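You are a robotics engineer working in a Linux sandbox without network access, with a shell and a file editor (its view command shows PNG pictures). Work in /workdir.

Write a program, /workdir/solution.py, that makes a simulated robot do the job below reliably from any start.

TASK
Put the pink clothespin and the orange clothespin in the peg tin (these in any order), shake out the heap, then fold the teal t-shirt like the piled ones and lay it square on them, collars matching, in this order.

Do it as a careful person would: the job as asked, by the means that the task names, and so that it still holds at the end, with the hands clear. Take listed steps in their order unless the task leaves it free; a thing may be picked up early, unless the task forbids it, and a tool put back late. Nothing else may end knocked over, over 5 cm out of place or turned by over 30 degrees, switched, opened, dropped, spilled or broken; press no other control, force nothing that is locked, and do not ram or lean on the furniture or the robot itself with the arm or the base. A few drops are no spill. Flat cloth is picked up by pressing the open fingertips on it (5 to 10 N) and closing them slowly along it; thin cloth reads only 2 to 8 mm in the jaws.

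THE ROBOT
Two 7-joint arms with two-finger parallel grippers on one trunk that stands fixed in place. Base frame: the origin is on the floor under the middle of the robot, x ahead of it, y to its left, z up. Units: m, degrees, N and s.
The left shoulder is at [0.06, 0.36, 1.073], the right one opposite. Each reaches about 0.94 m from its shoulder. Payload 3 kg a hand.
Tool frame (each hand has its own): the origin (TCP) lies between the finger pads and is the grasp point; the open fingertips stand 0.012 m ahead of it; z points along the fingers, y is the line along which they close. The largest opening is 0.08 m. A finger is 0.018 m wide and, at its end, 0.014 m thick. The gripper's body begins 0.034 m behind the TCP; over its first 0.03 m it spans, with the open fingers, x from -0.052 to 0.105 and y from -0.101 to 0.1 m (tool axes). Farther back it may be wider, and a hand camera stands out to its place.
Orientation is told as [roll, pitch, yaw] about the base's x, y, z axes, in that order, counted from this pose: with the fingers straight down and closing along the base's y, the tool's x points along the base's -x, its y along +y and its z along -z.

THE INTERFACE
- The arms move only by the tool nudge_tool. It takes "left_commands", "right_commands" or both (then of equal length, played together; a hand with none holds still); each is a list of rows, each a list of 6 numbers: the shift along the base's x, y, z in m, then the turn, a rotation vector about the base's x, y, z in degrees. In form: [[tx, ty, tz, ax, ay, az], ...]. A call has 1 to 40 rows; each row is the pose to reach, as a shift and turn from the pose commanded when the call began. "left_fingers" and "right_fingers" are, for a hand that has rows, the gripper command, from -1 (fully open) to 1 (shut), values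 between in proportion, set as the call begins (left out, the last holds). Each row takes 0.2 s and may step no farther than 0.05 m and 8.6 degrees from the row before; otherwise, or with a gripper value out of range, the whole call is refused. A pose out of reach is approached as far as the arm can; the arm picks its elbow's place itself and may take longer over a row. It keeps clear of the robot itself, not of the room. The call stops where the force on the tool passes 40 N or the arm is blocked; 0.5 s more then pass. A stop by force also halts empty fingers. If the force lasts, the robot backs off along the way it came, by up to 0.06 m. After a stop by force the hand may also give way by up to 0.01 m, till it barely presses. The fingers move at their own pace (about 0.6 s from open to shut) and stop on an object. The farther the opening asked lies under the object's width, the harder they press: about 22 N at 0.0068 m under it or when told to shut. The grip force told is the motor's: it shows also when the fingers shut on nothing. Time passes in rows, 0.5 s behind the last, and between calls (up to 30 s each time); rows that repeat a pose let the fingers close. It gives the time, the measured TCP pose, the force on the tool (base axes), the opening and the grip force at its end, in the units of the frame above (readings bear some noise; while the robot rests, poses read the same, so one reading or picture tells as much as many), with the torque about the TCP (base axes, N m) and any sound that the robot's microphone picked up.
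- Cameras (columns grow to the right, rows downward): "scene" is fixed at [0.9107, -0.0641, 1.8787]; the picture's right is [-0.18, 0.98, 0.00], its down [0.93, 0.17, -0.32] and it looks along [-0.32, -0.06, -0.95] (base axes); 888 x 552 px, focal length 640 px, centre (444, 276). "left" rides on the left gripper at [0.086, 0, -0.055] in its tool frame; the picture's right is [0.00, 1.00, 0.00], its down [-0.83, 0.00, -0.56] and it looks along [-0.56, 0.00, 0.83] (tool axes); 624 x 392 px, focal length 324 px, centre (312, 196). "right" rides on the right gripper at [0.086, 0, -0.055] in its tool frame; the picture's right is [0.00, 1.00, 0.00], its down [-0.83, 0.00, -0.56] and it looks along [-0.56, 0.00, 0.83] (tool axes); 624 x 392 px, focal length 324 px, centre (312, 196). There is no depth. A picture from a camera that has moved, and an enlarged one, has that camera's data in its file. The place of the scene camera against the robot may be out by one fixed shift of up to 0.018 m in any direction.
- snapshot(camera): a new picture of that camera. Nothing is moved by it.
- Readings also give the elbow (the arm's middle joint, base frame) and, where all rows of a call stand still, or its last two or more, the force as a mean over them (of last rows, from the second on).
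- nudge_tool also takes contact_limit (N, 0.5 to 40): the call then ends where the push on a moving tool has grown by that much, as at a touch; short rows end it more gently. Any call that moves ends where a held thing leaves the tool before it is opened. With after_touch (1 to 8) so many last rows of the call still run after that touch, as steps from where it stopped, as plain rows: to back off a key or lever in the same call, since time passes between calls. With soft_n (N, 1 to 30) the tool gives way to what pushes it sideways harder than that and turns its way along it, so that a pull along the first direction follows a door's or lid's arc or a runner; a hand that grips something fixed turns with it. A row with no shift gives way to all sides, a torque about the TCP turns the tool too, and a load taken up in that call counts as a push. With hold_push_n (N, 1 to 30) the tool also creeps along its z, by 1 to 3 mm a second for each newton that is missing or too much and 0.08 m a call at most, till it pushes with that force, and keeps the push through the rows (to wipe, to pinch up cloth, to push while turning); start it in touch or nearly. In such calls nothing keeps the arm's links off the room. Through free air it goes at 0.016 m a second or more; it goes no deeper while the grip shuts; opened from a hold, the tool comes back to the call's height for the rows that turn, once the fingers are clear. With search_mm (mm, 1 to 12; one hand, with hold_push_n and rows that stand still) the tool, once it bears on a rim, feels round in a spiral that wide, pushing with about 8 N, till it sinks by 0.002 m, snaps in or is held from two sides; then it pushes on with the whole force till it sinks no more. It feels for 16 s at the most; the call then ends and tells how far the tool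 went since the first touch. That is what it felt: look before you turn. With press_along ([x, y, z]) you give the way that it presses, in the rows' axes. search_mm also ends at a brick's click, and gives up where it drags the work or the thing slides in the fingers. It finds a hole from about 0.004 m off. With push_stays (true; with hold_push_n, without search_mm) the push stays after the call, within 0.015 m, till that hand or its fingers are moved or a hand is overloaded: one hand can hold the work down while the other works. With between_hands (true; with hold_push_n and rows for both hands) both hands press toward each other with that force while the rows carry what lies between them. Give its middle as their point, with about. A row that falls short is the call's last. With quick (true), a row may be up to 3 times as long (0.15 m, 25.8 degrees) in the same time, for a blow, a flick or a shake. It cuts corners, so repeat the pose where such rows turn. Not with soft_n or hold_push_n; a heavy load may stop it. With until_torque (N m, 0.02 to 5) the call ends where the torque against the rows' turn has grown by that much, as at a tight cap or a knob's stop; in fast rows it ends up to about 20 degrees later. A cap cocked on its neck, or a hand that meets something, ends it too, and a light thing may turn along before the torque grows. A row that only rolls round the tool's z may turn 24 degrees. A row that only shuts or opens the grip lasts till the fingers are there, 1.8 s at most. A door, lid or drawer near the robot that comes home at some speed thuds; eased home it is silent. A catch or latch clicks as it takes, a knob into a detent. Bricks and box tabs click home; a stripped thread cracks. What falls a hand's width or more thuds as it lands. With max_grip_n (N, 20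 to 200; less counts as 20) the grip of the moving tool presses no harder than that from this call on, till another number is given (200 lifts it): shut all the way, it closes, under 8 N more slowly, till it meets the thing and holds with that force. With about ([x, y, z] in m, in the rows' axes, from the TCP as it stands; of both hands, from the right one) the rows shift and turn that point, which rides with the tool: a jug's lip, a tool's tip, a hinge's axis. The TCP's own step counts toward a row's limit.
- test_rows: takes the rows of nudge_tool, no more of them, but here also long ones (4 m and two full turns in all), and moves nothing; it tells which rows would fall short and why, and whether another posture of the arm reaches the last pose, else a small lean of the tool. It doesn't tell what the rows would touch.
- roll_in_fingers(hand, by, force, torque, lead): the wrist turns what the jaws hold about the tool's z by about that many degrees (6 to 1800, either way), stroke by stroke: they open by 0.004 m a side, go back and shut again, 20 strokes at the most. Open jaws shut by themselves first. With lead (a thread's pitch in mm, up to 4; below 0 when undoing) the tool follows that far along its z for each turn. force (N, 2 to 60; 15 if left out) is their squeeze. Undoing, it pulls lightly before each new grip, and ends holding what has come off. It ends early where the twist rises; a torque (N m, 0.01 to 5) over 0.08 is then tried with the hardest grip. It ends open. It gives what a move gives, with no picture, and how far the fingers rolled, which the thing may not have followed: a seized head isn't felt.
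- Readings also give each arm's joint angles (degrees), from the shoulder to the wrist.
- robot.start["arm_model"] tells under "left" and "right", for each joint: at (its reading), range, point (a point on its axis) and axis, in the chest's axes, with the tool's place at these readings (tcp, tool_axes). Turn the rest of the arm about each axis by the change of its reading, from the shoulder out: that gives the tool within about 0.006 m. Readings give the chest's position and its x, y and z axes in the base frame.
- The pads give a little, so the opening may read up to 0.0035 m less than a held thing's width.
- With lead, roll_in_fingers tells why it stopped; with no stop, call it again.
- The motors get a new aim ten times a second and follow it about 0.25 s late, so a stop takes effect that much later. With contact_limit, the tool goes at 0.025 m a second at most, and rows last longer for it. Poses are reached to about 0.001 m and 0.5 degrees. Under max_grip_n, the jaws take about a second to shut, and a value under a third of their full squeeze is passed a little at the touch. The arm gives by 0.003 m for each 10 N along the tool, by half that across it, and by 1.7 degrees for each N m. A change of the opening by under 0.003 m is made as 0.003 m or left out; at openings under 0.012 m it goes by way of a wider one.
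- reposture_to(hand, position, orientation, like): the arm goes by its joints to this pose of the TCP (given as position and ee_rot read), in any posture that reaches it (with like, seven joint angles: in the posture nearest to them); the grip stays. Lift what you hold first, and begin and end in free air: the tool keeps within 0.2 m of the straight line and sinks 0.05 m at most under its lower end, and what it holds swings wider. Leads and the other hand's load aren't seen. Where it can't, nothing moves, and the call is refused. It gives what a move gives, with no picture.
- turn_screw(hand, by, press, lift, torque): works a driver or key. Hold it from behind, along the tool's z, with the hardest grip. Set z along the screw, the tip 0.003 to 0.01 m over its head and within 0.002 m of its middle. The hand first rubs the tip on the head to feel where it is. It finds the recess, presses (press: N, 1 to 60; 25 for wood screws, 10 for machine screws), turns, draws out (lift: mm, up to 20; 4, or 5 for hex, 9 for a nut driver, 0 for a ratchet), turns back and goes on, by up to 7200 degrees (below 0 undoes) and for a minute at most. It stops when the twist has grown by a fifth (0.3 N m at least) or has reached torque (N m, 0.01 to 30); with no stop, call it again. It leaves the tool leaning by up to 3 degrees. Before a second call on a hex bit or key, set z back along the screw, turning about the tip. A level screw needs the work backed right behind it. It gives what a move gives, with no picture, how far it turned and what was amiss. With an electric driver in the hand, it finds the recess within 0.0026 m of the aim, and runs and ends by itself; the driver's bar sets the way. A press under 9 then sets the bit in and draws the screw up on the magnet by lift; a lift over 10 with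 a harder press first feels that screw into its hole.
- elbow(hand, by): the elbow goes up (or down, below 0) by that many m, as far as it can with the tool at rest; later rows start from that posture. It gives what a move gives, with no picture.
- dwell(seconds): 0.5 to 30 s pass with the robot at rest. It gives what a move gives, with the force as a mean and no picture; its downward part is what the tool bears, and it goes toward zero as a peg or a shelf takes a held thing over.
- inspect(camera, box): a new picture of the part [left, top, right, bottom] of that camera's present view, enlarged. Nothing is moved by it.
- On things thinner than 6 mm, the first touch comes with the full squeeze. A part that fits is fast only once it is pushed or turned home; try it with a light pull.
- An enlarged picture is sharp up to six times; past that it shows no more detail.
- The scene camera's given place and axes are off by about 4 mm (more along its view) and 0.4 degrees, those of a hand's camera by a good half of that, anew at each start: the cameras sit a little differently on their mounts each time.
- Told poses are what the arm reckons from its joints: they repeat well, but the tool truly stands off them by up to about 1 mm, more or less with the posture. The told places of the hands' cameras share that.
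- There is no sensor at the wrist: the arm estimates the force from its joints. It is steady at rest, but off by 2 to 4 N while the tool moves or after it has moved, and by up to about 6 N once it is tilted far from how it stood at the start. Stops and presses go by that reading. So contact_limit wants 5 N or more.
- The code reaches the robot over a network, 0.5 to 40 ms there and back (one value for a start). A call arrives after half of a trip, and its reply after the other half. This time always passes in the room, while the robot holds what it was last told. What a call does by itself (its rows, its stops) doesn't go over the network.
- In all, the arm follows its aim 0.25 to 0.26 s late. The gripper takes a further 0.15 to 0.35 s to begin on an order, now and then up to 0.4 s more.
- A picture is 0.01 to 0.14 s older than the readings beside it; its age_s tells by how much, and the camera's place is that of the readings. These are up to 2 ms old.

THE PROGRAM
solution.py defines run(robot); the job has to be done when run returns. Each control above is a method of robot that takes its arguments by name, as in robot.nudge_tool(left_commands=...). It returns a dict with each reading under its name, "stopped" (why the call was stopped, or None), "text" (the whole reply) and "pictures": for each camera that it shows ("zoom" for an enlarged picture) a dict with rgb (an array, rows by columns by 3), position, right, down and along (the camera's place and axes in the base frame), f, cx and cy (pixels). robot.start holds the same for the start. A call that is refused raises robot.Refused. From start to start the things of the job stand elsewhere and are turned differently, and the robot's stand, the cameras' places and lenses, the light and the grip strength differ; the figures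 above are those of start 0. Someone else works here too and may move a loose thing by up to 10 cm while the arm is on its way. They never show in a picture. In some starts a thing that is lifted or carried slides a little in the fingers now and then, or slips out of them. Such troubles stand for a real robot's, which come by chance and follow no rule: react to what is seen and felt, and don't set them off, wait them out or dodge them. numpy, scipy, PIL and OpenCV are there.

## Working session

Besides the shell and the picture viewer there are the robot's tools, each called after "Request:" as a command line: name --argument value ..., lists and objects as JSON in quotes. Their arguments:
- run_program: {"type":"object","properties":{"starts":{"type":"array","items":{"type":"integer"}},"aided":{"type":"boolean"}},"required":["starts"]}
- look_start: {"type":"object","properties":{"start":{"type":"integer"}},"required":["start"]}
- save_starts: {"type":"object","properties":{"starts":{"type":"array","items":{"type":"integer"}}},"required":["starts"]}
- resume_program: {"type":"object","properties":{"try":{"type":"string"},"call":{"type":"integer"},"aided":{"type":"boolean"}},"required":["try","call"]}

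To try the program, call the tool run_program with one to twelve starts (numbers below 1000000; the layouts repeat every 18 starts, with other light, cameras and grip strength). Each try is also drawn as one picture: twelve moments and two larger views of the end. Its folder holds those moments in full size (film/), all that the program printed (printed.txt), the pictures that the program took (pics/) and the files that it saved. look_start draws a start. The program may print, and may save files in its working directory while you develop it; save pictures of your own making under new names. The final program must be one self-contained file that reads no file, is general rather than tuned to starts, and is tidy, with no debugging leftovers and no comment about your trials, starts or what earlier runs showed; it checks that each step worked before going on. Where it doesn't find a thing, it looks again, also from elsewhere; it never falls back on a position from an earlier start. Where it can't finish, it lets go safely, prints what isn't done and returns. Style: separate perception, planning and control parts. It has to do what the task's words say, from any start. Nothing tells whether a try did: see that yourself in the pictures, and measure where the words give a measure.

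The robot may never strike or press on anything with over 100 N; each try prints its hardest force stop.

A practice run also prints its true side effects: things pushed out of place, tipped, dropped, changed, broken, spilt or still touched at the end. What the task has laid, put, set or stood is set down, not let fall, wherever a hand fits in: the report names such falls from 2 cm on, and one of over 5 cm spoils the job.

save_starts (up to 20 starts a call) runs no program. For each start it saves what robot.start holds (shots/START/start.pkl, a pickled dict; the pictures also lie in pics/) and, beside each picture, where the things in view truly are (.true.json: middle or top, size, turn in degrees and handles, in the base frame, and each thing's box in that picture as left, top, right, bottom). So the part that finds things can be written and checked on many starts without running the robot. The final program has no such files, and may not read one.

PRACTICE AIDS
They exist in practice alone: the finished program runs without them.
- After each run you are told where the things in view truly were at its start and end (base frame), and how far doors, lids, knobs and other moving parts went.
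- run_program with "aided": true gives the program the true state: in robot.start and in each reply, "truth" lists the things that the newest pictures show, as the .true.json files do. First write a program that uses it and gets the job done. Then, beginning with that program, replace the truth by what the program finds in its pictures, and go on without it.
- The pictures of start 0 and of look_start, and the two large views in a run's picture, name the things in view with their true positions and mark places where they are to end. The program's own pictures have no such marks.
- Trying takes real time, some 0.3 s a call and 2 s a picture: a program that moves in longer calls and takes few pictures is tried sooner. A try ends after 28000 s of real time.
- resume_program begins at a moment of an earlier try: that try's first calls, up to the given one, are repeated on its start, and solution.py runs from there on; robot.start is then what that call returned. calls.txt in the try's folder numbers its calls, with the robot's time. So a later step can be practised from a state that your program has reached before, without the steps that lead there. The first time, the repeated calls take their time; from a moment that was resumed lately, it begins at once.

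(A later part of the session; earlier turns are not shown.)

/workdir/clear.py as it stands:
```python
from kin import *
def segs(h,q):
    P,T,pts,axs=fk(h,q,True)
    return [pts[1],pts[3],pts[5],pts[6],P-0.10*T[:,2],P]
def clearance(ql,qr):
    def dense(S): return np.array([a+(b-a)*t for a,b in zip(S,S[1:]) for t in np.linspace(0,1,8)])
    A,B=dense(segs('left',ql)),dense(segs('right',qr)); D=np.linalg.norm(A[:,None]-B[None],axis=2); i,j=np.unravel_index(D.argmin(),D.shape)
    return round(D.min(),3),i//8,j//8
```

```bash
cd /workdir && cat src/e_job.py
```

```text
# ---------------------------------------------------------------------------------------------
# The job
# ---------------------------------------------------------------------------------------------

PINS = ("pink", "orange")


class Job:
    def __init__(self, robot):
        self.arms = Arms(robot)
        self.wood = {}
        self.pile = self.pile_home = self.tin = None

    def attempt(self, step, what):
        """Do a part of the job; where it cannot be finished, draw back and say what is left undone."""
        try:
            step()
            return True
        except Trouble as trouble:
            print(f"Not done: {what} ({trouble})"); note('FAILED', trouble)
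            self.rise()
            return False

    def rise(self):
        positions = {hand: self.arms.position(hand) for hand in HANDS}
        self.arms.move({hand: [(at(position, max(position[2], 0.95)), None)] for hand, position in positions.items()})

    # Looking

    def look(self, camera):
        picture = dict(self.arms.picture(camera))
        if camera in HANDS:
            position, rotation = self.arms.pose(camera)
            picture["last_row"] = project(picture, position + rotation @ [0.009, 0, FINGERTIP])[1]
        if camera not in self.wood:
            self.wood[camera] = wood_colour(picture)
        picture["wood"] = self.wood[camera]
        return picture

    def look_from(self, **poses):
        self.arms.travel({hand: [pose] for hand, pose in poses.items()}, quick=True, rest=1)
        return [self.look(hand) for hand in poses]

    def search(self, what, find, hand, poses):
        """Look from one pose after the other till the thing is found; None is the pose that the hand is in."""
        for pose in poses:
            picture = self.look(hand) if pose is None else self.look_from(**{hand: pose})[0]
            found = find(picture)
            if found is not None:
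                return found, picture
        raise Trouble(f"{what} was not found")

    def locate_tin(self):
        poses = [((0.55, 0.26, 1.02), tool()), ((0.52, 0.34, 1.12), tool(0, -5)), ((0.56, 0.2, 1.25), tool(0, -10))]
        self.tin, picture = self.search("the tin", find_tin, LEFT, poses)
        return picture

    def locate_pile(self, about, find=find_pile):
        x, y = about
        poses = [((x - back, y + aside, z), tool(0, -4))
                 for back, aside, z in ((0.2, 0, 1.27), (0.29, 0, 1.36), (0.17, -0.05, 1.3))]
        self.pile, _ = self.search("the pile", find, RIGHT, poses)
        return self.pile

    def locate_heap(self):
        heap = find_footprint(self.look_from(left=((0.52, 0.16, 1.25), tool(0, -6)),
                                             right=((0.52, -0.24, 1.25), tool(0, -6))))
        if heap is None:
            raise Trouble("the shirt was not found")
        return heap

    def pin_in_view(self, picture, colour):
        """The pin, be it on the table or on the pile."""
        for height in (TABLE, PILE_TOP):
            pin = find_pin(picture, colour, height)
            if pin is not None and ground(pin.centre, self.pile, 0.001) == height:
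                return pin
        return None

    def locate_pin(self, colour):
        sights = [(RIGHT, ((0.62, -0.55, 1.0), tool())), (RIGHT, ((0.72, -0.50, 1.05), tool())),
                  (RIGHT, ((0.52, -0.30, 1.12), tool(0, -5))), (LEFT, ((0.52, 0.1, 1.1), tool(0, -5))),
                  (LEFT, ((0.68, 0.25, 1.1), tool()))]
        for hand, pose in sights:
            pin = self.pin_in_view(self.look_from(**{hand: pose})[0], colour)
            if pin is not None:
                return pin
        raise Trouble(f"the {colour} pin was not found")

    # The pins

    def put_pins_in_tin(self):
        self.look("scene")
        heap = self.locate_heap()
        self.locate_pile((0.76, -0.38))
        for _ in range(9):
            picture = self.locate_tin()
            inside = pins_in(picture, self.tin)
            missing = [colour for colour in PINS if colour not in inside]
            if not missing:
                return
            relay = relay_spot(heap, self.tin)
            try:
                pin = self.pin_in_view(picture, missing[0]) or self.locate_pin(missing[0])
                if radius(LEFT, pin.centre) > 0.78:
                    self.pass_pin_over(missing[0], pin, relay)
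                else:
                    self.pick_pin(LEFT, missing[0], pin)
                    self.lay_pin_in_tin(inside.values())
            except Trouble as trouble:
                print(f"Trying again: {trouble}")
                self.rise()
                for hand in filter(self.arms.holds_pin, HANDS):
                    self.lay_pin(hand, Place(relay, 0.0), TABLE + 0.014, 0.032)
                self.arms.travel({RIGHT: [((0.55, -0.45, 1.05), tool())]}, quick=True)
        raise Trouble("the pins are not both in the tin")

    def pin_grip(self, hand, pin, back=0.0):
        """The pose that takes a pin by its middle, drawn back along the fingers."""
        spot = at(pin.centre, ground(pin.centre, self.pile, 0.001) + 0.015)
        _, rotation = reaching(hand, spot, nearest_turn(pin.angle, 0, 180), spare=0.01)
        return spot - back * rotation[:, 2], rotation

    def pick_pin(self, hand, colour, pin):
        arms, hemmed_in = self.arms, False
        for _ in range(5):
            arms.travel({hand: [self.pin_grip(hand, pin, 0.105)]}, {hand: 0.028}, rest=1)
            expected, pin = pin, self.pin_in_view(self.look(hand), colour)
            if pin is None:
                raise Trouble(f"the {colour} pin is no longer where it was")
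            away = min((thing.step_to(pin.centre) for thing in (self.pile, self.tin)), key=np.linalg.norm)
            if np.linalg.norm(pin.centre - expected.centre) > 0.02:
                hemmed_in = False
            elif hemmed_in:
                pin.centre, hemmed_in = self.draw_pin_aside(hand, pin, away), False
            else:
                arms.travel({hand: [self.pin_grip(hand, pin, 0.04)]})
                arms.move({hand: [self.pin_grip(hand, pin)]}, contact_limit=8)
                hemmed_in = arms.position(hand)[2] > TABLE + 0.024 and 0.001 < np.linalg.norm(away) < 0.042
                if not hemmed_in:
                    arms.set_gap([hand], 0, max_grip_n=20)
                    if arms.holds_pin(hand):
                        arms.travel({hand: [(at(arms.position(hand), PILE_TOP + 0.045), None)]})
                        return
                    arms.set_gap([hand], 0.028)
                    break
        raise Trouble(f"the {colour} pin was missed")

    def draw_pin_aside(self, hand, pin, away):
        """Make room for a finger: press on the pin with the shut fingertips and slide it from its neighbour."""
        arms, distance = self.arms, np.linalg.norm(away)
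        position, rotation = self.pin_grip(hand, pin, 0.02)
        position += at(away / distance * max(0.024 - distance, 0), 0)
        arms.travel({hand: [(position + [0, 0, 0.03], rotation)]}, {hand: 0}, rest=1)
        arms.travel({hand: [(position, rotation)]})
        arms.press(hand, 8, 5)
        shift = away / distance * (0.047 - distance)
        arms.move({hand: [(arms.aim[hand][0] + at(shift, 0), None)]}, step=0.005, hold_push_n=8)
        arms.travel({hand: [(arms.aim[hand][0] + [0, 0, 0.05], None)]})
        return pin.centre + shift

    def lay_pin(self, hand, place, height, gap):
        arms = self.arms
        arms.travel({hand: [(at(place.centre, PILE_TOP + 0.045), tool(place.angle)),
                            (at(place.centre, height + 0.035), None)]})
        arms.move({hand: [(at(place.centre, height), None)]}, contact_limit=6)
        arms.set_gap([hand], gap)
        arms.travel({hand: [(at(place.centre, TABLE + 0.14), None)]})

    def pass_pin_over(self, colour, pin, spot):
        """The right hand lays the pin where the left one reaches it, carrying it low and round the heap."""
        arms = self.arms
        self.pick_pin(RIGHT, colour, pin)
        arms.travel({RIGHT: [((spot[0] + 0.01, -0.22, PILE_TOP + 0.045), tool())], LEFT: [((0.45, 0.55, 1.1), tool())]})
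        self.lay_pin(RIGHT, Place(spot, 0.0), TABLE + 0.014, 0.032)
        arms.travel({RIGHT: [(at(spot, 1.0), None), ((0.55, -0.45, 1.05), tool())]}, quick=True)

    def lay_pin_in_tin(self, taken):
        tin, _ = self.search("the tin", find_tin, LEFT, [((0.62, 0.27, 0.98), tool()), ((0.58, 0.26, 1.1), tool())])
        self.lay_pin(LEFT, tin_berth(tin, taken), TABLE + 0.018, 0.026)

    # The pile

    def slide_pile(self, goal):
        """Clasp the pile between both hands and slide it over the table."""
        arms, pile = self.arms, self.pile
        clasp = clasp_in_reach(pile, goal)
        arms.travel(both([pile_clasp(pile, *clasp, 0.024, above) for above in (0.12, 0.022)]), {LEFT: 0.004, RIGHT: 0.08})
        arms.travel(both([pile_clasp(pile, *clasp, *offset) for offset in ((0.014, 0.004), (0.005, 0.0))]), step=0.011)
        arms.stay(HANDS, 6, hold_push_n=14, between_hands=True)
        arms.move(pile_slide(pile, goal, arms.aim), hold_push_n=14, between_hands=True)
        note('SLID', np.array(clasp), arms.reading['stopped'] and arms.reading['stopped'][11:25], arms.position(LEFT)[2], arms.position(RIGHT)[2])
        away = at(arms.position(LEFT) - arms.position(RIGHT), 0) / arms.spread()
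        arms.travel({hand: [(arms.position(hand) + sign * out * away + [0, 0, lift], None)
                            for out, lift in ((0.008, 0.002), (0.026, 0.022), (0.03, 0.16))]
                     for hand, sign in zip(HANDS, (1, -1))})

    def bring_pile(self, goal, slack, turn, find=find_pile):
        """Slide the pile, again if need be, till it lies that near to a place and its direction."""
        for _ in range(3):
            if self.pile.near(goal, slack, turn):
                return
            try:
                self.slide_pile(goal)
            except Trouble as trouble:
                print(f"Trying again: {trouble}"); note('TROUBLE', trouble)
                self.rise()
            self.locate_pile(goal.centre, find)
            note('PILE', self.pile.centre - goal.centre, self.pile.angle - goal.angle)
        if not self.pile.near(goal, slack, turn):
            raise Trouble("the pile did not slide as it should")

    def turn_pile(self):
        """Turn the pile for the time of the folding, so that both hands reach along it."""
        self.pile_home = self.locate_pile(self.pile.centre)
        self.bring_pile(TURNING_SPOT, 0.045, 12)
        self.bring_pile(TURNED_PILE, 0.024, 7)

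    def return_pile(self):
        if self.pile_home:
            self.bring_pile(self.pile_home, 0.03, 10, find_stack)
            peek(self)

    # Handling cloth

    def pinch(self, hand, point, yaw, gap, lean=0, thickness=ONE_PLY):
        """Press the open fingertips on the cloth and close them slowly along it, wider apart if too little comes."""
        arms, spot = self.arms, at(point, ground(point, self.pile))
        rotation = pinching(hand, spot, yaw, lean)
        start = spot - 0.032 * rotation[:, 2]
        arms.travel({hand: [(start + [0, 0, 0.07], rotation), (start, rotation)]}, {hand: gap}, max_grip_n=200)
        for enough in (thickness, thickness, 0.7 * thickness):
            arms.press(hand, 8)
            for _ in range(4):
                if not arms.stay([hand], 7, {hand: 0}, max_grip_n=100) and arms.gap(hand) < 0.012:
                    break
            note('GAP', hand[0], arms.gap(hand))
            if arms.holds_cloth(hand, enough):
                arms.stay([hand], max_grip_n=200)
                return
            gap += 0.01
            arms.stay([hand], 4, {hand: gap}, max_grip_n=200)
            arms.travel({hand: [(start, rotation)]})
        raise Trouble("the cloth did not come into the fingers")

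    def let_go(self, hands, gap=0.04, lift=0.1):
        self.arms.set_gap(hands, gap)
        self.arms.travel({hand: [(self.arms.position(hand) + [0, 0, lift], None)] for hand in hands})

    def stretch(self, most):
        """Draw the hands apart till the cloth between them is taut; gives how far apart they are then."""
        arms = self.arms
        apart = (arms.aim[LEFT][0] - arms.aim[RIGHT][0]) / arms.spread() * (most - arms.spread()) / 2
        arms.move({LEFT: [(arms.aim[LEFT][0] + apart, None)], RIGHT: [(arms.aim[RIGHT][0] - apart, None)]},
                  contact_limit=5)
        note('STRETCH', arms.spread())
        if not all(arms.holds_cloth(hand) for hand in HANDS):
            raise Trouble("the shirt slipped out of the fingers")
        return arms.spread()

    def put_down(self):
        """Lay what the hands have of the shirt on the table, the part held last sticking out of the heap."""
        arms = self.arms
        keeper = next((hand for hand in (RIGHT, LEFT) if arms.holds_cloth(hand)), None)
        free = [hand for hand in HANDS if hand != keeper]
        arms.set_gap(free, 0.05, max_grip_n=200)
        self.rise()
        for hand in free:
            arms.reposture(hand, PARKED[hand], PARKED_POSTURE)
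        if keeper:
            places = [at(arms.position(keeper), 1.25), (0.68, -0.04, 1.55), (0.68, -0.06, 0.90), (0.69, 0.09, 0.79)]
            arms.move({keeper: [swinging(keeper, place, -30 if keeper == LEFT else 60) for place in places]})
            self.let_go([keeper], 0.05)
            arms.reposture(keeper, PARKED[keeper], PARKED_POSTURE)

    # Shaking out the heap

    def take_lobe(self):
        """Lift the heap by the part that sticks out farthest, and shake it loose."""
        arms = self.arms
        heap = self.locate_heap()
        middle = GRID[heap].mean(0)
        lobe = find_tip(heap, lambda points: np.linalg.norm(points - middle, axis=1) - out_of_reach(LEFT, points))
        yaw = np.clip(nearest_turn(bearing(lobe.centre - middle) - 62, -65), -205, 75)
        note('LOBE', lobe.centre, lobe.angle, yaw)
        arms.travel({RIGHT: [((0.56, -0.40, 1.1), tool(70))], LEFT: [(at(lobe.centre, 1.0), tool(yaw / 2))]}, quick=True)
        self.pinch(LEFT, lobe.point(0.018), yaw, 0.045)
        top = leaning(LEFT, (0.67, -0.05, 1.6), -30, 88)
        arms.travel({LEFT: [(at(arms.position(LEFT), 0.95), tool(yaw + (-30 - yaw) / 3)),
                            leaning(LEFT, (0.68, -0.01, 1.2), -30, 45), top]})
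        arms.travel({LEFT: [(top[0] + [0, 0, bob], None) for bob in (-0.04, 0.03, -0.04, 0.03, 0, 0)]}, quick=True)

    def take_tail(self):
        """Trail the lowest corner on the table and take it with the right hand."""
        arms = self.arms
        arms.travel({LEFT: [((0.67, -0.05, 1.53), None), leaning(LEFT, (0.64, 0.17, 1.40), -15, 70)],
                     RIGHT: [(None, None), ((0.61, -0.22, 1.03), tool(85))]}, rest=1)
        tail, _ = self.search("the shirt's lowest corner", find_tail, RIGHT,
                              [None, ((0.61, -0.26, 1.1), tool(85, -8))])
        note('TAIL', tail.centre, tail.angle)
        self.pinch(RIGHT, tail.point(0.02), 90, 0.055)

    def lay_diagonal(self):
        """Stretch the shirt between its two held corners and lay it down, so that a shoulder shows."""
        arms, left, right = self.arms, tool(-90, 35, 0), tool(90, 35, 0)
        arms.travel({LEFT: [((0.6, 0.25, 1.45), None), ((0.56, 0.30, 1.36), left)],
                     RIGHT: [((0.6, -0.12, 1.05), None), ((0.56, -0.35, 1.36), right)]})
        span, y = min(self.stretch(0.83) - 0.02, 0.72), -0.385
        stages = [{LEFT: ((x, y + span - slack, z), left), RIGHT: ((x, y, z), right)}
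                  for x, z, slack in ((0.56, 1.36, 0), (0.60, 1.22, 0), (0.84, 1.02, 0.02))]
        arms.travel(both(stages + [{LEFT: ((0.86, y + span - 0.13, 0.88), left), RIGHT: ((0.84, y, 0.95), right)}]))
        arms.set_gap([LEFT], 0.05)
        arms.travel({LEFT: [((0.8, 0.2, 1.05), None)]})

    def take_shoulder(self):
        """The left hand takes the shoulder of the side whose hem corner the right hand holds."""
        neck, _ = self.search("the shoulder", find_shoulder, LEFT,
                              [((0.55, 0.05, 1.1), tool()), ((0.52, 0.14, 1.2), tool(0, -5))])
        self.pinch(LEFT, neck.point(-0.10, 0.222), neck.angle - 180, 0.04)

    def shake_out(self):
        """Hold the shirt up by one side and fling it out over the table till it lies spread."""
        arms, left, edge = self.arms, 0.095, 0.535
        arms.travel(both([{LEFT: ((0.63, 0.0, 1.0), None), RIGHT: ((0.75, -0.42, 1.05), None)},
                          side_hold(0.6, 1.36, left - 0.04, left - 0.53)]))
        right = left - self.stretch(0.64) + 0.004
        for _ in range(3):
            arms.travel(both([side_hold(0.6, 1.36, left, right), side_hold(0.40, 1.36, left, right)]), rest=4)
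            arms.travel(both([side_hold(x, z, left, right) for x, z in FLING]), quick=True)
            arms.travel(both([side_hold(edge + 0.02, 0.80, left, right, 0.035), side_hold(edge, 0.775, left, right, 0.04)]))
            width = spread_width(self.look("scene"), edge)
            note('WIDTH', width)
            if width > 0.42:
                break
        self.let_go(HANDS, 0.035)

    # Folding

    def take_waist(self):
        """Pinch the spread shirt at both sides; gives how far inside its near edge the left hand holds it."""
        arms = self.arms
        arms.travel({LEFT: [((0.50, -0.02, 1.27), tool())], RIGHT: [((0.46, -0.42, 1.27), tool())]}, quick=True, rest=1)
        neck, over_collar = self.search("the collar", lambda picture: find_neck(picture, 90), LEFT,
                                        [None, ((0.52, 0.06, 1.2), tool())])
        hem, _ = self.search("the hem", lambda picture: find_hem(picture, neck), RIGHT,
                             [None, ((0.42, -0.46, 1.33), tool())])
        waist = waist_line(neck, hem)
        edges = np.array(covered(shirt_mask(over_collar)[0], waist))
        if not edges[1] - edges[0] > 0.38:
            raise Trouble("the shirt does not lie spread out")
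        near, far = np.clip(edges + [0.015, -0.015], *(np.array([0.557, 0.895]) - waist.centre[0]) / heading(waist.angle)[0])
        note('CROSS', waist.centre, waist.angle, hem.centre, hem.angle, edges, near, far)
        arms.reposture(LEFT, ((0.5, 0.1, 0.95), tool(-15, 18)), NEAR_POSTURE)
        arms.reposture(RIGHT, (at((0.87, waist.point(far)[1]), 0.89), tool(175, -20)), FAR_POSTURE)
        arms.travel({LEFT: [(at(waist.point(near - 0.03, 0.1), 0.86), None)]})
        self.pinch(LEFT, waist.point(near), waist.angle - 20, 0.05, 24)
        self.pinch(RIGHT, waist.point(far), waist.angle + 177, 0.05, 15, TWO_PLIES)
        return near - edges[0]

    def lay_doubled(self, inset):
        """Lift the shirt by its waist, so that it hangs doubled, and lay it down with the collar on top."""
        arms = self.arms
        start, end = arms.position(LEFT)[:2], arms.position(RIGHT)[:2]
        span, yaws = float(np.linalg.norm(end - start)), {LEFT: -20, RIGHT: 177}

        def hold(x, y, z, angle=-90, rise=0.0):
            return line_hold(Place(Place(np.array([x, y]), angle).point(-span / 2), angle), z, span, yaws, rise)

        middle = 0.075 - inset - span / 2
        arms.travel(both([hold(*(start + end) / 2, 0.92, -8), hold(0.70, -0.14, 1.19, -35), hold(0.74, middle, 1.19, -75)]))
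        note('SPAN', span)
        span = self.stretch(span + 0.04) - 0.012
        swing = doubled_swing(middle, span, yaws)
        arms.travel(both(swing[:2]), rest=3)
        arms.travel(both(swing[2:]), quick=True)
        arms.travel(both([hold(0.585, middle, 0.80, rise=0.025), hold(0.572, middle, 0.775, rise=0.04)]), step=0.035)
        peek(self)

    def take_fold_end(self):
        """The left hand takes the fold where the side is to be turned under, and both draw the shirt nearer."""
        arms = self.arms
        held = Place(arms.position(LEFT)[:2], 0.0)
        self.let_go([LEFT], 0.035)
        mask, _ = shirt_mask(self.look_from(left=((0.53, -0.02, 1.12), tool()))[0], TABLE + 0.005)
        side = covered(mask, Place(held.point(0.05), 90.0), 0.1)[1] - HALF_WIDTH + SIDE_FOLD
        fold = covered(mask, Place(held.point(0, np.nan_to_num(side)), 0.0), 0.1)[0]
        note('FOLDEDGE', held.centre, fold, side)
        if not (abs(fold) < 0.05 and abs(side + 0.08) < 0.06):
            raise Trouble("the shirt does not lie doubled")
        self.pinch(LEFT, held.point(fold + 0.012, side), 0, 0.05)
        left, right = arms.position(LEFT), arms.aim[RIGHT][0]
        arms.travel({LEFT: [(at(left, 0.772), None), ((0.455, left[1], 0.778), None)],
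                     RIGHT: [(None, None), (right + [0.455 - left[0], 0, 0], None)]})
        self.let_go([RIGHT], 0.04)

    def take_collar_end(self):
        """The right hand pinches the shoulder together with the hem that lies under it."""
        arms = self.arms
        line = Place(arms.position(LEFT)[:2], 0.0)
        arms.travel({RIGHT: [((0.60, -0.30, 1.02), tool(90)), ((0.75, -0.26, 1.03), tool(90))]}, rest=1)
        expected = line.point(COLLAR_HALF, -0.145)
        neck, _ = self.search("the collar", lambda picture: find_neck(picture, 0, expected, 0.007), RIGHT,
                              [None, ((0.72, -0.34, 1.12), tool(80, -5))])
        ahead, left = line.local(neck.centre)
        spot = line.point(min(0.245, LENGTH - ahead - 0.05), 0.3 * (left + 0.145) - 0.010)
        self.pinch(RIGHT, spot, 180, 0.052, thickness=FOUR_PLIES)
        note('ENDGAP', arms.gap(RIGHT), ahead, left, neck.angle)

    def lay_on_pile(self):
        """Lift the doubled shirt along its left side and lay it on the pile, both sides going under."""
        arms, pile, yaws = self.arms, self.pile, {LEFT: 0, RIGHT: 180}
        start, end = arms.position(LEFT)[:2], arms.position(RIGHT)[:2]
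        span = float(np.linalg.norm(end - start))
        lift = ((Place(start, bearing(end - start)), 0.92), (Place(np.array([0.53, -0.14]), -25), 1.29),
                (Place(pile.point(-0.178, 0.12), pile.angle), 1.29))
        arms.travel(both([line_hold(line, z, span - 0.008, yaws) for line, z in lift]))
        note('SPAN', span)
        stages = to_and_fro(pile, self.stretch(span + 0.04) - 0.008, yaws)
        arms.travel(both(stages[:1]), rest=2)
        peek(self)
        arms.travel(both(stages[1:]), step=0.035)
        peek(self); self.look(LEFT); self.look(RIGHT)
        arms.set_gap(HANDS, 0.03)
        arms.travel({hand: [(arms.position(hand) + at(ahead * heading(pile.angle), up), None) for up in (0.012, 0.14)]
                     for hand, ahead in zip(HANDS, (-0.02, 0.0))})
        arms.travel({LEFT: [((0.5, 0.1, 1.1), tool(-60))], RIGHT: [((0.65, -0.45, 1.15), tool(20))]}, quick=True)

    def check_fold(self):
        picture, = self.look_from(right=((0.48, -0.44, 1.25), tool(0, -4)))
        short, over = edge_errors(picture, self.pile)
        note('EDGES', short, over)
        self.look_from(right=(at(self.pile.point(-0.30, -0.03), 0.93), tool(self.pile.angle, 22)))
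        if short > 0.025 or over > 0.015:
            raise Trouble(f"its edges lie up to {100 * max(short, over):.1f} cm off those of the pile")

    def fold_shirt(self):
        """Shake out the heap and fold it onto the pile, beginning anew from a heap where a step goes wrong."""
        for _ in range(4):
            try:
                self.take_lobe()
                self.take_tail()
                self.lay_diagonal()
                self.take_shoulder()
                self.shake_out()
                self.lay_doubled(self.take_waist())
                self.take_fold_end()
                self.take_collar_end()
                self.lay_on_pile()
            except Trouble as trouble:
                print(f"Trying again: {trouble}"); note('TROUBLE', trouble)
                self.put_down()
            else:
                return self.check_fold()
        raise Trouble("the shirt lies on the table")


def run(robot):
    job = Job(robot)
    if job.attempt(job.put_pins_in_tin, "putting the pins in the tin, shaking out the heap and folding the shirt"):
        if job.attempt(job.turn_pile, "shaking out the heap and folding the shirt"):
            job.attempt(job.fold_shirt, "folding the shirt neatly onto the pile")
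        job.attempt(job.return_pile, "sliding the pile back to its place")
```

```bash
cd /workdir && cat src/b_see.py; cat src/dbg.py
```

```text
# ---------------------------------------------------------------------------------------------
# Perception
# ---------------------------------------------------------------------------------------------

CELL = 0.002
CORNER = np.array([0.36, -0.80])
GRID = np.stack(np.meshgrid(np.arange(CORNER[0], 1.20, CELL), np.arange(CORNER[1], 0.56, CELL), indexing="ij"), -1)
TABLE_FROM, TABLE_TO = np.array([0.54, -0.616]), np.array([1.35, 0.43])
ON_TABLE = np.all((GRID > TABLE_FROM) & (GRID < TABLE_TO), -1)


def project(picture, points):
    offset = np.asarray(points) - np.array(picture["position"])
    depth = np.maximum(offset @ np.array(picture["along"]), 1e-6)
    return (picture["cx"] + picture["f"] * (offset @ np.array(picture["right"])) / depth,
            picture["cy"] + picture["f"] * (offset @ np.array(picture["down"])) / depth)


class View:
    """A picture laid onto a level plane, its colours told against those of the table's wood."""

    def __init__(self, picture, height):
        column, row = project(picture, np.dstack([GRID, np.full(GRID.shape[:2], height)]))
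        rows, columns = picture["rgb"].shape[:2]
        self.seen = (column > 1) & (column < columns - 1) & (row > 1) & (row < picture.get("last_row", rows - 1))
        flat = cv2.remap(np.ascontiguousarray(picture["rgb"]), np.clip(column - 0.5, -9, 9999).astype(np.float32),
                         np.clip(row - 0.5, -9, 9999).astype(np.float32), cv2.INTER_LINEAR)
        red, green, blue = np.moveaxis(np.log(cv2.GaussianBlur(flat.astype(np.float32), (0, 0), 0.7) + 4), -1, 0)
        wood = picture.get("wood", (0.0, 0.0))
        self.red, self.blue, self.light = red - green - wood[0], blue - green - wood[1], green
        self.table = self.seen & ON_TABLE
        bare = self.table & (abs(self.red) < 0.1) & (abs(self.blue) < 0.1)
        if bare.any():
            self.light = green - np.median(green[bare])

    def cloth(self):
        return self.seen & (self.red < -0.55)

    def yellow(self):
        return self.table & (self.blue < -0.38) & (self.red > -0.4) & ((self.red < 0.12) | (self.blue < -0.75))

    def beige(self):
        return (self.seen & (self.light > 0.35) & (self.red + self.blue < -0.09) & (abs(self.red + 0.27) < 0.17)
                & (self.blue > -0.2))

    def glow(self, colour):
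        """How strongly narrow things of a pin's colour stand out from what is round them."""
        red, green, blue = np.exp([self.light + self.red + 0.3, self.light, self.light + self.blue - 0.25])
        strength = red + blue - 2 * green if colour == "pink" else red - blue
        strength = np.where(self.seen, np.maximum(strength, 0), 0).astype(np.float32)
        return strength - cv2.dilate(cv2.morphologyEx(strength, cv2.MORPH_OPEN, disc(0.016)), disc(0.004))


def wood_colour(picture):
    """The colour in which this camera shows the table, from a picture of the mostly bare top."""
    view = View(picture, TABLE)
    red, blue = view.red[view.table], view.blue[view.table]
    wood = (red > np.percentile(red, 50)) & (red < np.percentile(red, 95))
    return float(np.median(red[wood])), float(np.median(blue[wood]))


def disc(radius):
    size = 2 * int(round(radius / CELL)) + 1
    return cv2.getStructuringElement(cv2.MORPH_ELLIPSE, (size, size))


def blobs(mask, least_area, bridge=0.0, trim=0.0):
    """The filled pieces of a mask, largest first."""
    mask = cv2.morphologyEx(mask.astype(np.uint8), cv2.MORPH_CLOSE, disc(bridge))
    mask = cv2.morphologyEx(ndimage.binary_fill_holes(mask).astype(np.uint8), cv2.MORPH_OPEN, disc(trim))
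    _, labels, sizes, _ = cv2.connectedComponentsWithStats(mask)
    areas = sizes[1:, cv2.CC_STAT_AREA] * CELL ** 2
    return [labels == index + 1 for index in np.argsort(-areas) if areas[index] >= least_area]


def wholly_seen(mask, view):
    return view.seen[grown(mask, 0.004)].all()


def sample(image, points):
    """The values of a gridded image at points of the plane."""
    return ndimage.map_coordinates(image, np.moveaxis((points - CORNER) / CELL, -1, 0), order=1, mode="nearest")


def signed_distance(mask):
    """The distance from the mask's outline, positive inside."""
    inside = mask.astype(np.uint8)
    depth = cv2.distanceTransform(inside, cv2.DIST_L2, 5) - cv2.distanceTransform(1 - inside, cv2.DIST_L2, 5)
    return (depth - 0.5 * np.sign(depth)) * CELL


def box_around(mask, angle=None):
    """The rectangle round a mask, the smallest one unless its angle is given."""
    points = GRID[mask]
    if angle is None:
        _, (first, second), angle = cv2.minAreaRect((1000 * points).astype(np.float32))
        angle = nearest_turn(angle if first >= second else angle + 90, 0, 180)
    frame = Place(points.mean(0), angle)
    low, high = np.percentile(frame.local(points), [0.1, 99.9], axis=0)
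    return Box(frame.point(*(low + high) / 2), angle, *(high - low + CELL / 2))


def grown(mask, margin):
    return cv2.dilate(mask.astype(np.uint8), disc(margin)).astype(bool)


def hull(mask):
    filled = np.zeros(mask.shape, np.uint8)
    cv2.fillConvexPoly(filled, cv2.convexHull(cv2.findNonZero(mask.astype(np.uint8))), 1)
    return filled.astype(bool)


def find_pin(picture, colour, height):
    """The pin of this colour, if it lies outside the tin on a top of this height."""
    view = View(picture, height + 0.01)
    open_table = view.table.copy()
    for mask in blobs(view.yellow(), 0.003, 0.014, 0.01):
        open_table &= ~grown(hull(mask), 0.008)
    glow = view.glow(colour)
    best, best_contrast = None, 0.15
    for level in (0.12, 0.2, 0.35, 0.6):
        for mask in blobs(open_table & (glow > level), 0.0005, bridge=0.004, trim=0.002):
            axis = np.linalg.eigh(np.cov(GRID[mask].T))[1][:, 1]
            pin = box_around(mask, nearest_turn(bearing(axis), 0, 180))
            if not (0.064 < pin.length < 0.095 and 0.013 < pin.width < 0.03 and wholly_seen(mask, view)):
                continue
            ring = grown(mask, 0.01) & ~grown(mask, 0.004)
            contrast = np.percentile(glow[mask], 70) - np.percentile(glow[ring], 95) - 0.1 * level
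            lit = mask & (view.light > np.median(view.light[mask]))
            shown = "pink" if np.median(view.blue[lit]) > 0.12 else "orange"
            if contrast > best_contrast and shown == colour and np.median(view.red[lit]) > -0.15:
                best, best_contrast = pin, contrast
    return best


def find_tin(picture):
    """The tin's outline: what it covers both in the plane of its rim and in that of its foot."""
    rim, foot = View(picture, TIN_RIM), View(picture, TABLE + 0.003)
    for above, below in zip(*(blobs(view.yellow(), 0.006, 0.014, 0.006) for view in (rim, foot))):
        if wholly_seen(above, rim) and (above & below).any():
            tin = box_around(hull(above) & hull(below))
            if 0.11 < tin.length < 0.16 and 0.09 < tin.width < 0.135:
                return tin
    return None


def pins_in(picture, tin):
    """The pins that show on the tin's floor: their middles by colour."""
    view = View(picture, TABLE + 0.015)
    inside = view.seen & np.all(abs(tin.local(GRID)) < [tin.length / 2 - 0.004, tin.width / 2 - 0.004], -1)
    rest, pins = inside & (view.glow("pink") > 0.03), {}
    for colour, hue in (("pink", view.blue > 0.17), ("orange", view.blue < 0.1)):
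        for mask in blobs(rest & hue, 0.0002, bridge=0.006)[:1]:
            if box_around(mask).length > 0.035:
                pins[colour] = GRID[mask].mean(0)
                rest &= ~grown(mask, 0.006)
    return pins


def find_pile(picture):
    """The top garment of the pile, ahead being towards its collar."""
    view = View(picture, PILE_TOP - 0.004)
    for mask in blobs(view.beige(), 0.06, 0.006, 0.004):
        pile = box_around(mask)
        if not (0.3 < pile.length < 0.45 and 0.22 < pile.width < 0.35 and wholly_seen(mask, view)):
            continue
        ahead, left = pile.local(GRID[mask]).T
        corners = ahead[(abs(ahead) > pile.length / 2 - 0.03) & (abs(left) > pile.width / 2 - 0.05)]
        if (corners > 0).sum() > (corners < 0).sum():
            pile.angle = nearest_turn(pile.angle + 180, 0)
        return Box(pile.point((PILE_LENGTH - pile.length) / 2 - 0.004), pile.angle, PILE_LENGTH, PILE_WIDTH)
    return None


def find_stack(picture):
    """The pile with the folded shirt on it."""
    view = View(picture, PILE_TOP + 0.004)
    for mask in blobs(view.beige() | view.cloth(), 0.06, 0.006, 0.03)[:1]:
        stack = box_around(mask)
        if 0.35 < stack.length < 0.44 and 0.26 < stack.width < 0.35 and wholly_seen(mask, view):
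            return Box(stack.centre, stack.angle, PILE_LENGTH, PILE_WIDTH)
    return None


# Half of the shirt's outline from the back of the neck to the hem, as (ahead, left) with the collar ahead.
OUTLINE = np.array([(0.0, 0.0), (0.005, 0.04), (0.022, 0.076), (0.008, 0.09), (-0.055, 0.205), (-0.17, 0.345),
                    (-0.278, 0.275), (-0.265, 0.228), (-0.638, 0.228)])
LENGTH, HALF_WIDTH = -OUTLINE[-1, 0], OUTLINE[-1, 1]


def outline_part(side, first, last, spacing=0.008):
    """Points along the outline between two of its corners, and the outward normals there."""
    points, normals = [], []
    for start, end in zip(OUTLINE[first:last], OUTLINE[first + 1:last + 1]):
        length = np.linalg.norm(end - start)
        count = max(int(length / spacing), 1)
        points += [start + (end - start) * (index + 0.5) / count for index in range(count)]
        normals += [np.array([end[1] - start[1], start[0] - end[0]]) / length] * count
    return np.hstack([np.array(points) * [1, side], np.array(normals) * [1, side]])


def shirt_mask(picture, height=TABLE + 0.003):
    """Where the teal cloth shows, and what the picture sees at all."""
    view = View(picture, height)
    pieces = blobs(view.cloth(), 0.002, bridge=0.002, trim=0.002)
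    return np.any(pieces, 0) if pieces else np.zeros_like(view.seen), view.seen


def outline_points(mask):
    return GRID[mask & ~ndimage.binary_erosion(mask)]


def find_footprint(pictures):
    """What the shirt covers in all the pictures; one alone would add the ground hidden behind it."""
    masks, seen = zip(*(shirt_mask(picture, TABLE + 0.008) for picture in pictures))
    pieces = blobs(np.any(masks, 0) & np.all(np.array(masks) | ~np.array(seen), 0), 0.008, trim=0.004)
    return pieces[0] if pieces else None


def find_tip(mask, reach):
    """The point of the outline that sticks out farthest by a measure, and the way into the cloth from it."""
    points = outline_points(mask)
    measure = reach(points)
    tip = points[np.argmax(measure)]
    tip = points[(np.linalg.norm(points - tip, axis=1) < 0.02) & (measure > measure.max() - 0.004)].mean(0)
    near = GRID[mask & (np.linalg.norm(GRID - tip, axis=-1) < 0.035)]
    return Place(tip, bearing(near.mean(0) - tip))


def find_tail(picture):
    """The end of the shirt that trails on the table to the right."""
    mask = shirt_mask(picture, TABLE + 0.008)[0] & ON_TABLE
    return find_tip(mask, lambda points: -points[:, 1]) if mask.any() else None


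def fit_outline(mask, seen, model, angles, near=None):
    """The place of the neck that lays these outline points best on the mask's edge, and their misfit."""
    depth, unseen = signed_distance(mask), grown(~seen, 0.004).astype(np.float32)

    def misfits(points, normals, margin):
        wrong = np.stack([sample(depth, points + margin * normals) + margin,
                          sample(depth, points - margin * normals) - margin])
        return np.where(sample(unseen, points) > 0, 0.008, wrong)

    necks = outline_points(mask & seen)[::3]
    if near is not None:
        necks = necks[np.linalg.norm(necks - near, axis=1) < 0.05]
    if not len(necks):
        return None, np.inf
    guesses = []
    for angle in angles:
        turned = Place(np.zeros(2), angle)
        points, normals = turned.point(*model[::2, :2].T), turned.point(*model[::2, 2:].T)
        cost = np.minimum(abs(misfits(necks[:, None] + points, normals, 0.01)), 0.015).mean((0, 2))
        guesses.append((cost.min(), *necks[cost.argmin()], angle / 200))

    def residuals(guess):
        turned = Place(np.zeros(2), 200 * guess[2])
        return misfits(guess[:2] + turned.point(*model[:, :2].T), turned.point(*model[:, 2:].T), 0.004).ravel()

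    fits = [optimize.least_squares(residuals, guess[1:], loss="cauchy", f_scale=0.003, x_scale=0.01,
                                   diff_step=0.001) for guess in sorted(guesses)[:4]]
    best = min(fits, key=lambda fit: fit.cost)
    return Place(best.x[:2], nearest_turn(200 * best.x[2], 0)), float(np.minimum(abs(best.fun), 0.015).mean())


def find_neck(picture, about, near=None, tolerance=0.004):
    """The back of the neck, from the outline of a collar that points about towards an angle."""
    model = np.vstack([outline_part(side, 0, 2) for side in (1, -1)])
    neck, misfit = fit_outline(*shirt_mask(picture, TABLE + 0.005), model, about + np.arange(-25, 26, 5), near)
    note('NECKFIT', neck and neck.centre, neck and neck.angle, misfit)
    return neck if misfit < tolerance else None


def find_shoulder(picture):
    """The back of the neck, from the outline of the collar and of the shoulder and sleeve to its left."""
    model = np.vstack([outline_part(-1, 0, 2), outline_part(1, 0, 6)])
    neck, misfit = fit_outline(*shirt_mask(picture), model, np.arange(70, 190, 6.0))
    note('NECK', neck and neck.centre, neck and neck.angle, misfit)
    return neck if misfit < 0.0045 else None


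def covered(mask, line, reach=0.7):
    """From where to where along a line the mask lies."""
    ahead = np.arange(-reach, reach, CELL)
    inside = ahead[sample(mask.astype(np.float32), line.point(ahead)) > 0.5]
    return (inside.min(), inside.max()) if len(inside) else (np.nan, np.nan)


def find_hem(picture, neck):
    """The middle of the hem where it lies on the pile, ahead being towards the collar."""
    mask, _ = shirt_mask(picture, PILE_TOP + 0.003)
    axis = Place(neck.point(-LENGTH), 90.0)
    left = np.linspace(-0.15, 0.15, 31)
    ahead = np.array([covered(mask, Place(axis.point(0, aside), axis.angle), 0.2)[0] for aside in left])
    if np.isnan(ahead).mean() > 0.3:
        return None
    slope, offset, *_ = stats.theilslopes(ahead[~np.isnan(ahead)], left[~np.isnan(ahead)])
    return Place(axis.point(offset), axis.angle - np.degrees(np.arctan(slope)))


def spread_width(picture, near_edge):
    """How far the shirt reaches ahead of its near edge along most of its body, as far as the picture tells."""
    mask, seen = shirt_mask(picture)
    bare = seen & ~mask & (GRID[..., 0] > near_edge + 0.25)
    widths = [covered(bare, Place(np.array([near_edge, y]), 0.0))[0] for y in np.linspace(-0.35, 0.0, 15)]
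    return np.percentile(np.nan_to_num(widths, nan=2 * HALF_WIDTH), 30)


def edge_errors(picture, pile):
    """How far the shirt on the pile falls short of the pile's edges at the most, and how far it sticks out."""
    mask, _ = shirt_mask(picture, PILE_TOP + 0.006)
    ahead, left = np.linspace(-0.44, 0.3, 12) * PILE_LENGTH, np.linspace(-0.42, 0.42, 12) * PILE_WIDTH
    edges = np.vstack([pile.point(ahead, PILE_WIDTH / 2), pile.point(ahead, -PILE_WIDTH / 2), pile.point(-PILE_LENGTH / 2, left),
                       pile.point(PILE_LENGTH / 2, left / 2)])
    beyond = abs(pile.local(GRID[mask])) - np.array([PILE_LENGTH, PILE_WIDTH]) / 2
    return float(-sample(signed_distance(mask), edges).min()), float(beyond.max(initial=0))



# ===== development shim =====
import time as _time, sys as _sys, json as _json, traceback as _tb
STARTX={0.5046:0,0.6081:1,0.5667:2,0.6719:3,0.3334:4,0.4792:5,0.4814:6,0.4078:7,0.5684:8,0.4058:9,0.4815:10,0.3344:11,0.4837:12,0.4057:13,0.524:14,0.5711:15,0.4077:16,0.6441:17}
def note(*a):
    with open("log.txt","a") as f: f.write(" ".join(str(np.round(x,4).tolist()) if isinstance(x,(np.ndarray,float)) else str(x) for x in a)+"\n")
class Spy:
    def __init__(s,r):
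        s.r=r; s.start=r.start; s.Refused=r.Refused; s.t0=_time.time(); s.truth=r.start.get('truth',[]); s.n=0
        x=r.start['left_position'][0]; s.layout=STARTX[min(STARTX,key=lambda k:abs(k-x))]
    def __getattr__(s,name):
        def call(**k):
            L=getattr(s.r,name)(**k); s.n+=1
            f=_sys._getframe(1); who=[]
            while f and len(who)<2:
                if f.f_code.co_name not in ('move','travel','stay','set_gap','picture','reposture','<dictcomp>','<listcomp>','peek'): who.append(f"{f.f_code.co_name}:{f.f_lineno}")
                f=f.f_back
            if name in('snapshot','inspect'):
                s.truth=L.get('truth',s.truth)
                note(f"#{s.n} PIC {k['camera']} {who[0]}",_json.dumps([{a:t[a] for a in t if a in('name','centre','top','yaw','own_corners','neck','top_z','lies_open','corners')} for t in L.get('truth',[])]))
            else:
                note(f"#{s.n} [{L['time']:.1f}s rt{_time.time()-s.t0:.0f}] {' '.join(who)} stop={L['stopped']}")
                for h in HANDS: note('    ',h[0],L[h+'_position'],L[h+'_ee_rot'],'F',L[h+'_wrist_force'],'gap',L[h+'_finger_gap'],'q',L[h+'_joint angles'])
            return L
        return call
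    def thing(s,name): return next((t for t in s.truth if name in t['name']),None)
def peek(job): job.look('scene')
V={}
_run=run
def run(robot):
    spy=Spy(robot); note('LAYOUT',spy.layout)
    try: _run(spy)
    except Exception: note(_tb.format_exc()); print(_tb.format_exc()[-300:])
```

```bash
cd /workdir && cat mock2.py; cat fin.py; cat notes.py; ls runs | tail -30
```

```text
"""kinematic dry run with faked perception: prints rows out of reach, joint jumps, and arm clearances"""
import sys,types,numpy as np,pickle,os,traceback
from kin import *
from ctl import R0
from clear import clearance
class Refused(Exception): pass
def who():
    f=sys._getframe(2); w=[]
    while f and len(w)<2:
        if f.f_code.co_filename=='solution.py' and f.f_code.co_name not in('move','travel','stay','set_gap','call','reposture'): w.append(f"{f.f_code.co_name}:{f.f_lineno}")
        f=f.f_back
    return ' '.join(w)
def stack():
    f=sys._getframe(1); w=[]
    while f: w.append(f.f_code.co_name); f=f.f_back
    return w
class Mock:
    Refused=Refused
    def __init__(s,n):
        s.start=pickle.load(open(f'/workdir/shots/{n}/start.pkl','rb')); s.t=0; s.n=0
        s.q={h:np.array(s.start[h+'_joint angles'],float) for h in ('left','right')}
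        s.cmd={h:fk(h,s.q[h]) for h in s.q}; s.gap={h:0.08 for h in s.q}; s.F={h:[0,0,0] for h in s.q}; s.stop=None; s.marks={}
    def reply(s):
        d=dict(s.start); d.update(time=s.t,stopped=s.stop,truth=[]); s.stop=None
        for h in s.q:
            P,T=fk(h,s.q[h]); d[h+'_position']=P.round(4).tolist(); d[h+'_ee_rot']=Rot.from_matrix(T@R0).as_euler("xyz",degrees=True).round(2).tolist(); d[h+'_joint angles']=s.q[h].round().tolist(); d[h+'_finger_gap']=s.gap[h]; d[h+'_wrist_force']=s.F[h]
        return d
    def snapshot(s,camera): return s.reply()
    def reposture_to(s,hand,position,orientation,like=None):
        R=rpy(*orientation); q,e,a=ik(hand,position,R,like if like is not None else s.q[hand],200)
        if e>0.002: print('reposture fails',hand,position,who())
        s.q[hand]=q; s.cmd[hand]=(np.array(position,float),R); s.t+=4; print('  repost',hand,q.round(),clearance(s.q['left'],s.q['right'])); return s.reply()
    def dwell(s,seconds): s.t+=seconds; return s.reply()
    def nudge_tool(s,quick=False,**a):
        k=3 if quick else 1; s.n+=1; H=[h for h in s.q if h+'_commands' in a]; st=stack()
        for w in st:
            if w in STEPS: s.marks.setdefault(w,round(s.t))
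        rows={h:np.array(a[h+'_commands']) for h in H}; n=len(rows[H[0]]); assert 1<=n<=40
        base=dict(s.cmd); prev={h:np.zeros(6) for h in H}; worst={h:0 for h in H}; dq={h:0 for h in H}; cl=(9,)
        for h in H:
            s.F[h]=[0,0,0]
            if h+'_fingers' in a: s.gap[h]=max(0.012 if 'pick_pin' in st else 0.0065,(1-a[h+'_fingers'])*0.04)
        if 'stretch' in st:
            d=np.linalg.norm(base['left'][0]-base['right'][0]); want=0.76 if 'lay_diagonal' in st else 0.56 if 'shake_out' in st else d+0.01
            for h in H: rows[h]=rows[h]*(want-d)/2/np.linalg.norm(rows[h][-1,:3])
            s.stop='contact'
        for i in range(n):
            for h in H:
                r=rows[h][i]; p0,Ra=base[h]
                assert np.linalg.norm(r[:3]-prev[h][:3])<=0.05*k+1e-9
                assert (Rot.from_rotvec(r[3:],degrees=True)*Rot.from_rotvec(prev[h][3:],degrees=True).inv()).magnitude()<=np.radians(8.6*k)
                prev[h]=r; p=p0+r[:3]
                if 'hold_push_n' in a and 'between_hands' not in a:
                    s.F[h]=(-8*Ra[:,2]).tolist()
                    if n>1: p=p+0.014*Ra[:,2]
                s.cmd[h]=(p,Rot.from_rotvec(r[3:],degrees=True).as_matrix()@Ra)
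                q,e,an=ik(h,*s.cmd[h],s.q[h]); dq[h]=max(dq[h],np.abs(q-s.q[h]).max()); s.q[h]=q; worst[h]=max(worst[h],e,an/1000)
            cl=min(cl,clearance(s.q['left'],s.q['right']))
        for h in H:
            if worst[h]>0.002 or dq[h]>25*(1.6 if quick else 1) or VERB: print('call',s.n,who(),h,'short %.3f'%worst[h],'dq %.0f'%dq[h],s.cmd[h][0].round(3),s.q[h].round())
        if cl[0]<0.19: print('   clearance',who(),cl)
        s.t+=0.5+0.2*n; return s.reply()
VERB='-v' in sys.argv
STEPS='put_pins_in_tin slide_pile take_lobe take_tail lay_diagonal take_shoulder shake_out take_waist lay_doubled take_fold_end take_collar_end lay_on_pile'.split()
n=int(sys.argv[1]); m=Mock(n); os.chdir('/workdir/tmp'); open('log.txt','w')
G={}; exec(compile(open('/workdir/solution.py').read(),'solution.py','exec'),G)
Place,Box,GRID=G['Place'],G['Box'],G['GRID']; A=np.array
S=dict(pin=0,pile=0)
def rect(x0,x1,y0,y1): return (GRID[...,0]>x0)&(GRID[...,0]<x1)&(GRID[...,1]>y0)&(GRID[...,1]<y1)
def dot(x,y,r): return np.linalg.norm(GRID-[x,y],axis=-1)<r
G['wood_colour']=lambda p:(0,0)
G['find_footprint']=lambda ps: dot(0.73,-0.005,0.11)|(dot(0.665,-0.10,0.03) if n in(0,1,3,7,9) else dot(0.79,0.08,0.03))
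G['find_tin']=lambda p:Box(A([0.65,0.31]),80.,0.135,0.11)
def npick(): return S['pin']
G['pins_in']=lambda p,t:{c:A([0.65,0.33]) for c in ('pink','orange')[:S['pin']//2]}
def find_pin(p,c,h):
    if S['pin']%2: return Box(A([0.6,0.16]),0.,0.076,0.02)
    return Box(A([0.65,-0.58] if c=='pink' else [0.86,-0.55]),10.,0.076,0.02)
G['find_pin']=find_pin
lp=G['Job'].lay_pin
def lay_pin(*a): lp(*a); S['pin']+=1
G['Job'].lay_pin=lay_pin
def pile_now():
    return S.get('at') or Place(A([0.76,-0.38]),3.)
sp=G['Job'].slide_pile
def slide_pile(j,goal): sp(j,goal); S['at']=goal
G['Job'].slide_pile=slide_pile
def find_pile(p,*a): q=pile_now(); return Box(q.centre,q.angle,0.372,0.286)
G['find_pile']=G['find_stack']=find_pile
G['Job'].locate_pile.__defaults__=(find_pile,); G['Job'].bring_pile.__defaults__=G['Job'].bring_pile.__defaults__[:-1]+(find_pile,)
def shirt_mask(p,*a):
    st=stack()
    return (rect(0.64,0.68,-0.08,0.2) if 'take_tail' in st else rect(0.57,0.92,-0.37,0.075) if 'take_fold_end' in st else rect(0.525,0.98,-0.48,0.2)),np.ones(GRID.shape[:2],bool)
G['shirt_mask']=shirt_mask
G['edge_errors']=lambda *a:(0,0)
G['find_hem']=lambda *a:Place(A([0.74,-0.48]),86.)
G['fit_outline']=lambda *a,**k:(Place(A([0.72,0.187]),131.) if 'take_shoulder' in stack() else Place(A([0.76,0.14]),86.) if 'take_waist' in stack() else Place(A([0.79,-0.16]),1.),0.002)
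if '-t' in sys.argv:
    name=sys.argv[sys.argv.index('-t')+1]; f0=getattr(G['Job'],name)
    def once(*a):
        r=f0(*a); setattr(G['Job'],name,f0); raise G['Trouble']('injected')
    setattr(G['Job'],name,once)
G['run'](m); print('time',m.t,m.marks); os.system('grep -A30 Traceback log.txt')
"""final state in the pile's frame: fin.py runglob caller_regex cam idx"""
import sys,glob,re
from data import pics
from lib import *
from mont import mont
def frame_ortho(p,c,ang,z,res=0.001,A=0.26,B=0.22):
    a=np.arange(A,-A,-res); b=np.arange(B,-B,-res); X,Y=np.meshgrid(a,b,indexing='ij'); t=np.radians(ang)
    P=np.stack([c[0]+X*np.cos(t)-Y*np.sin(t),c[1]+X*np.sin(t)+Y*np.cos(t),np.full_like(X,z)],-1)
    uv=project(p,P).astype(np.float32)-0.5
    im=cv2.remap(p['rgb'],uv[...,0],uv[...,1],cv2.INTER_CUBIC)[:,:,::-1].copy()
    for m,col in((0,(0,255,255)),(0.025,(0,0,255)),(-0.025,(0,0,255))):
        o=im.copy(); cv2.rectangle(o,(int((B-0.143-m)/res),int((A-0.186-m)/res)),(int((B+0.143+m)/res),int((A+0.186+m)/res)),col,1); im=cv2.addWeighted(im,0.45,o,0.55,0)
    return im
if __name__=='__main__':
    ims=[]; idx=[int(i) for i in sys.argv[4].split(',')]; res=float(sys.argv[5]) if len(sys.argv)>5 else 0.0012
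    for run in sorted(glob.glob('runs/'+sys.argv[1]),key=lambda r:(r.split('_')[0],int(re.findall(r'\d+',r)[-1]))):
        b=None; got=[]
        for f,c,t in pics(run):
            b=t.get('folded beige t-shirt',b)
            if re.search(sys.argv[2],c) and sys.argv[3] in f: got.append((f,b))
        for i in idx:
            if -len(got)<=i<len(got):
                f,b=got[i]; im=frame_ortho(loadpic(f),b['centre'],b['yaw']+90,0.797,res)
                cv2.putText(im,f.replace('runs/','').replace('pics/','')[:-4],(3,12),0,0.42,(0,255,255),1); ims.append(im)
    mont(ims,min(len(ims),int(sys.argv[6]) if len(sys.argv)>6 else 4),ims[0].shape[1])
"""notes and force stops only"""
import sys,re
keys=sys.argv[1]
for d in sys.argv[2:]:
    L=open(d+'/log.txt').read().split('\n'); out=[]
    for i,l in enumerate(L):
        if re.match(keys,l): out.append(l)
        elif l.startswith('#') and ('limit at 40' in l or 'left the tool' in l or 'blocked' in l): out.append('!'+l.split()[0]+' '+l.split()[3]+(' 40N' if 'limit' in l else ' lost' if 'left the' in l else ' blocked')+re.search(r'\((\w)',l[l.index('stop='):]).group(1))
    print(d[5:],'; '.join(out))
025_start3
025_start4
025_start5
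025_start7
025_start8
025_start9
026_start0
026_start1
026_start13
026_start14
026_start17
026_start2
026_start3
026_start4
026_start5
026_start7
026_start8
026_start9
027_start1
027_start10
027_start11
027_start12
027_start15
027_start16
027_start17
027_start2
027_start5
027_start6
027_start7
027_start9
```

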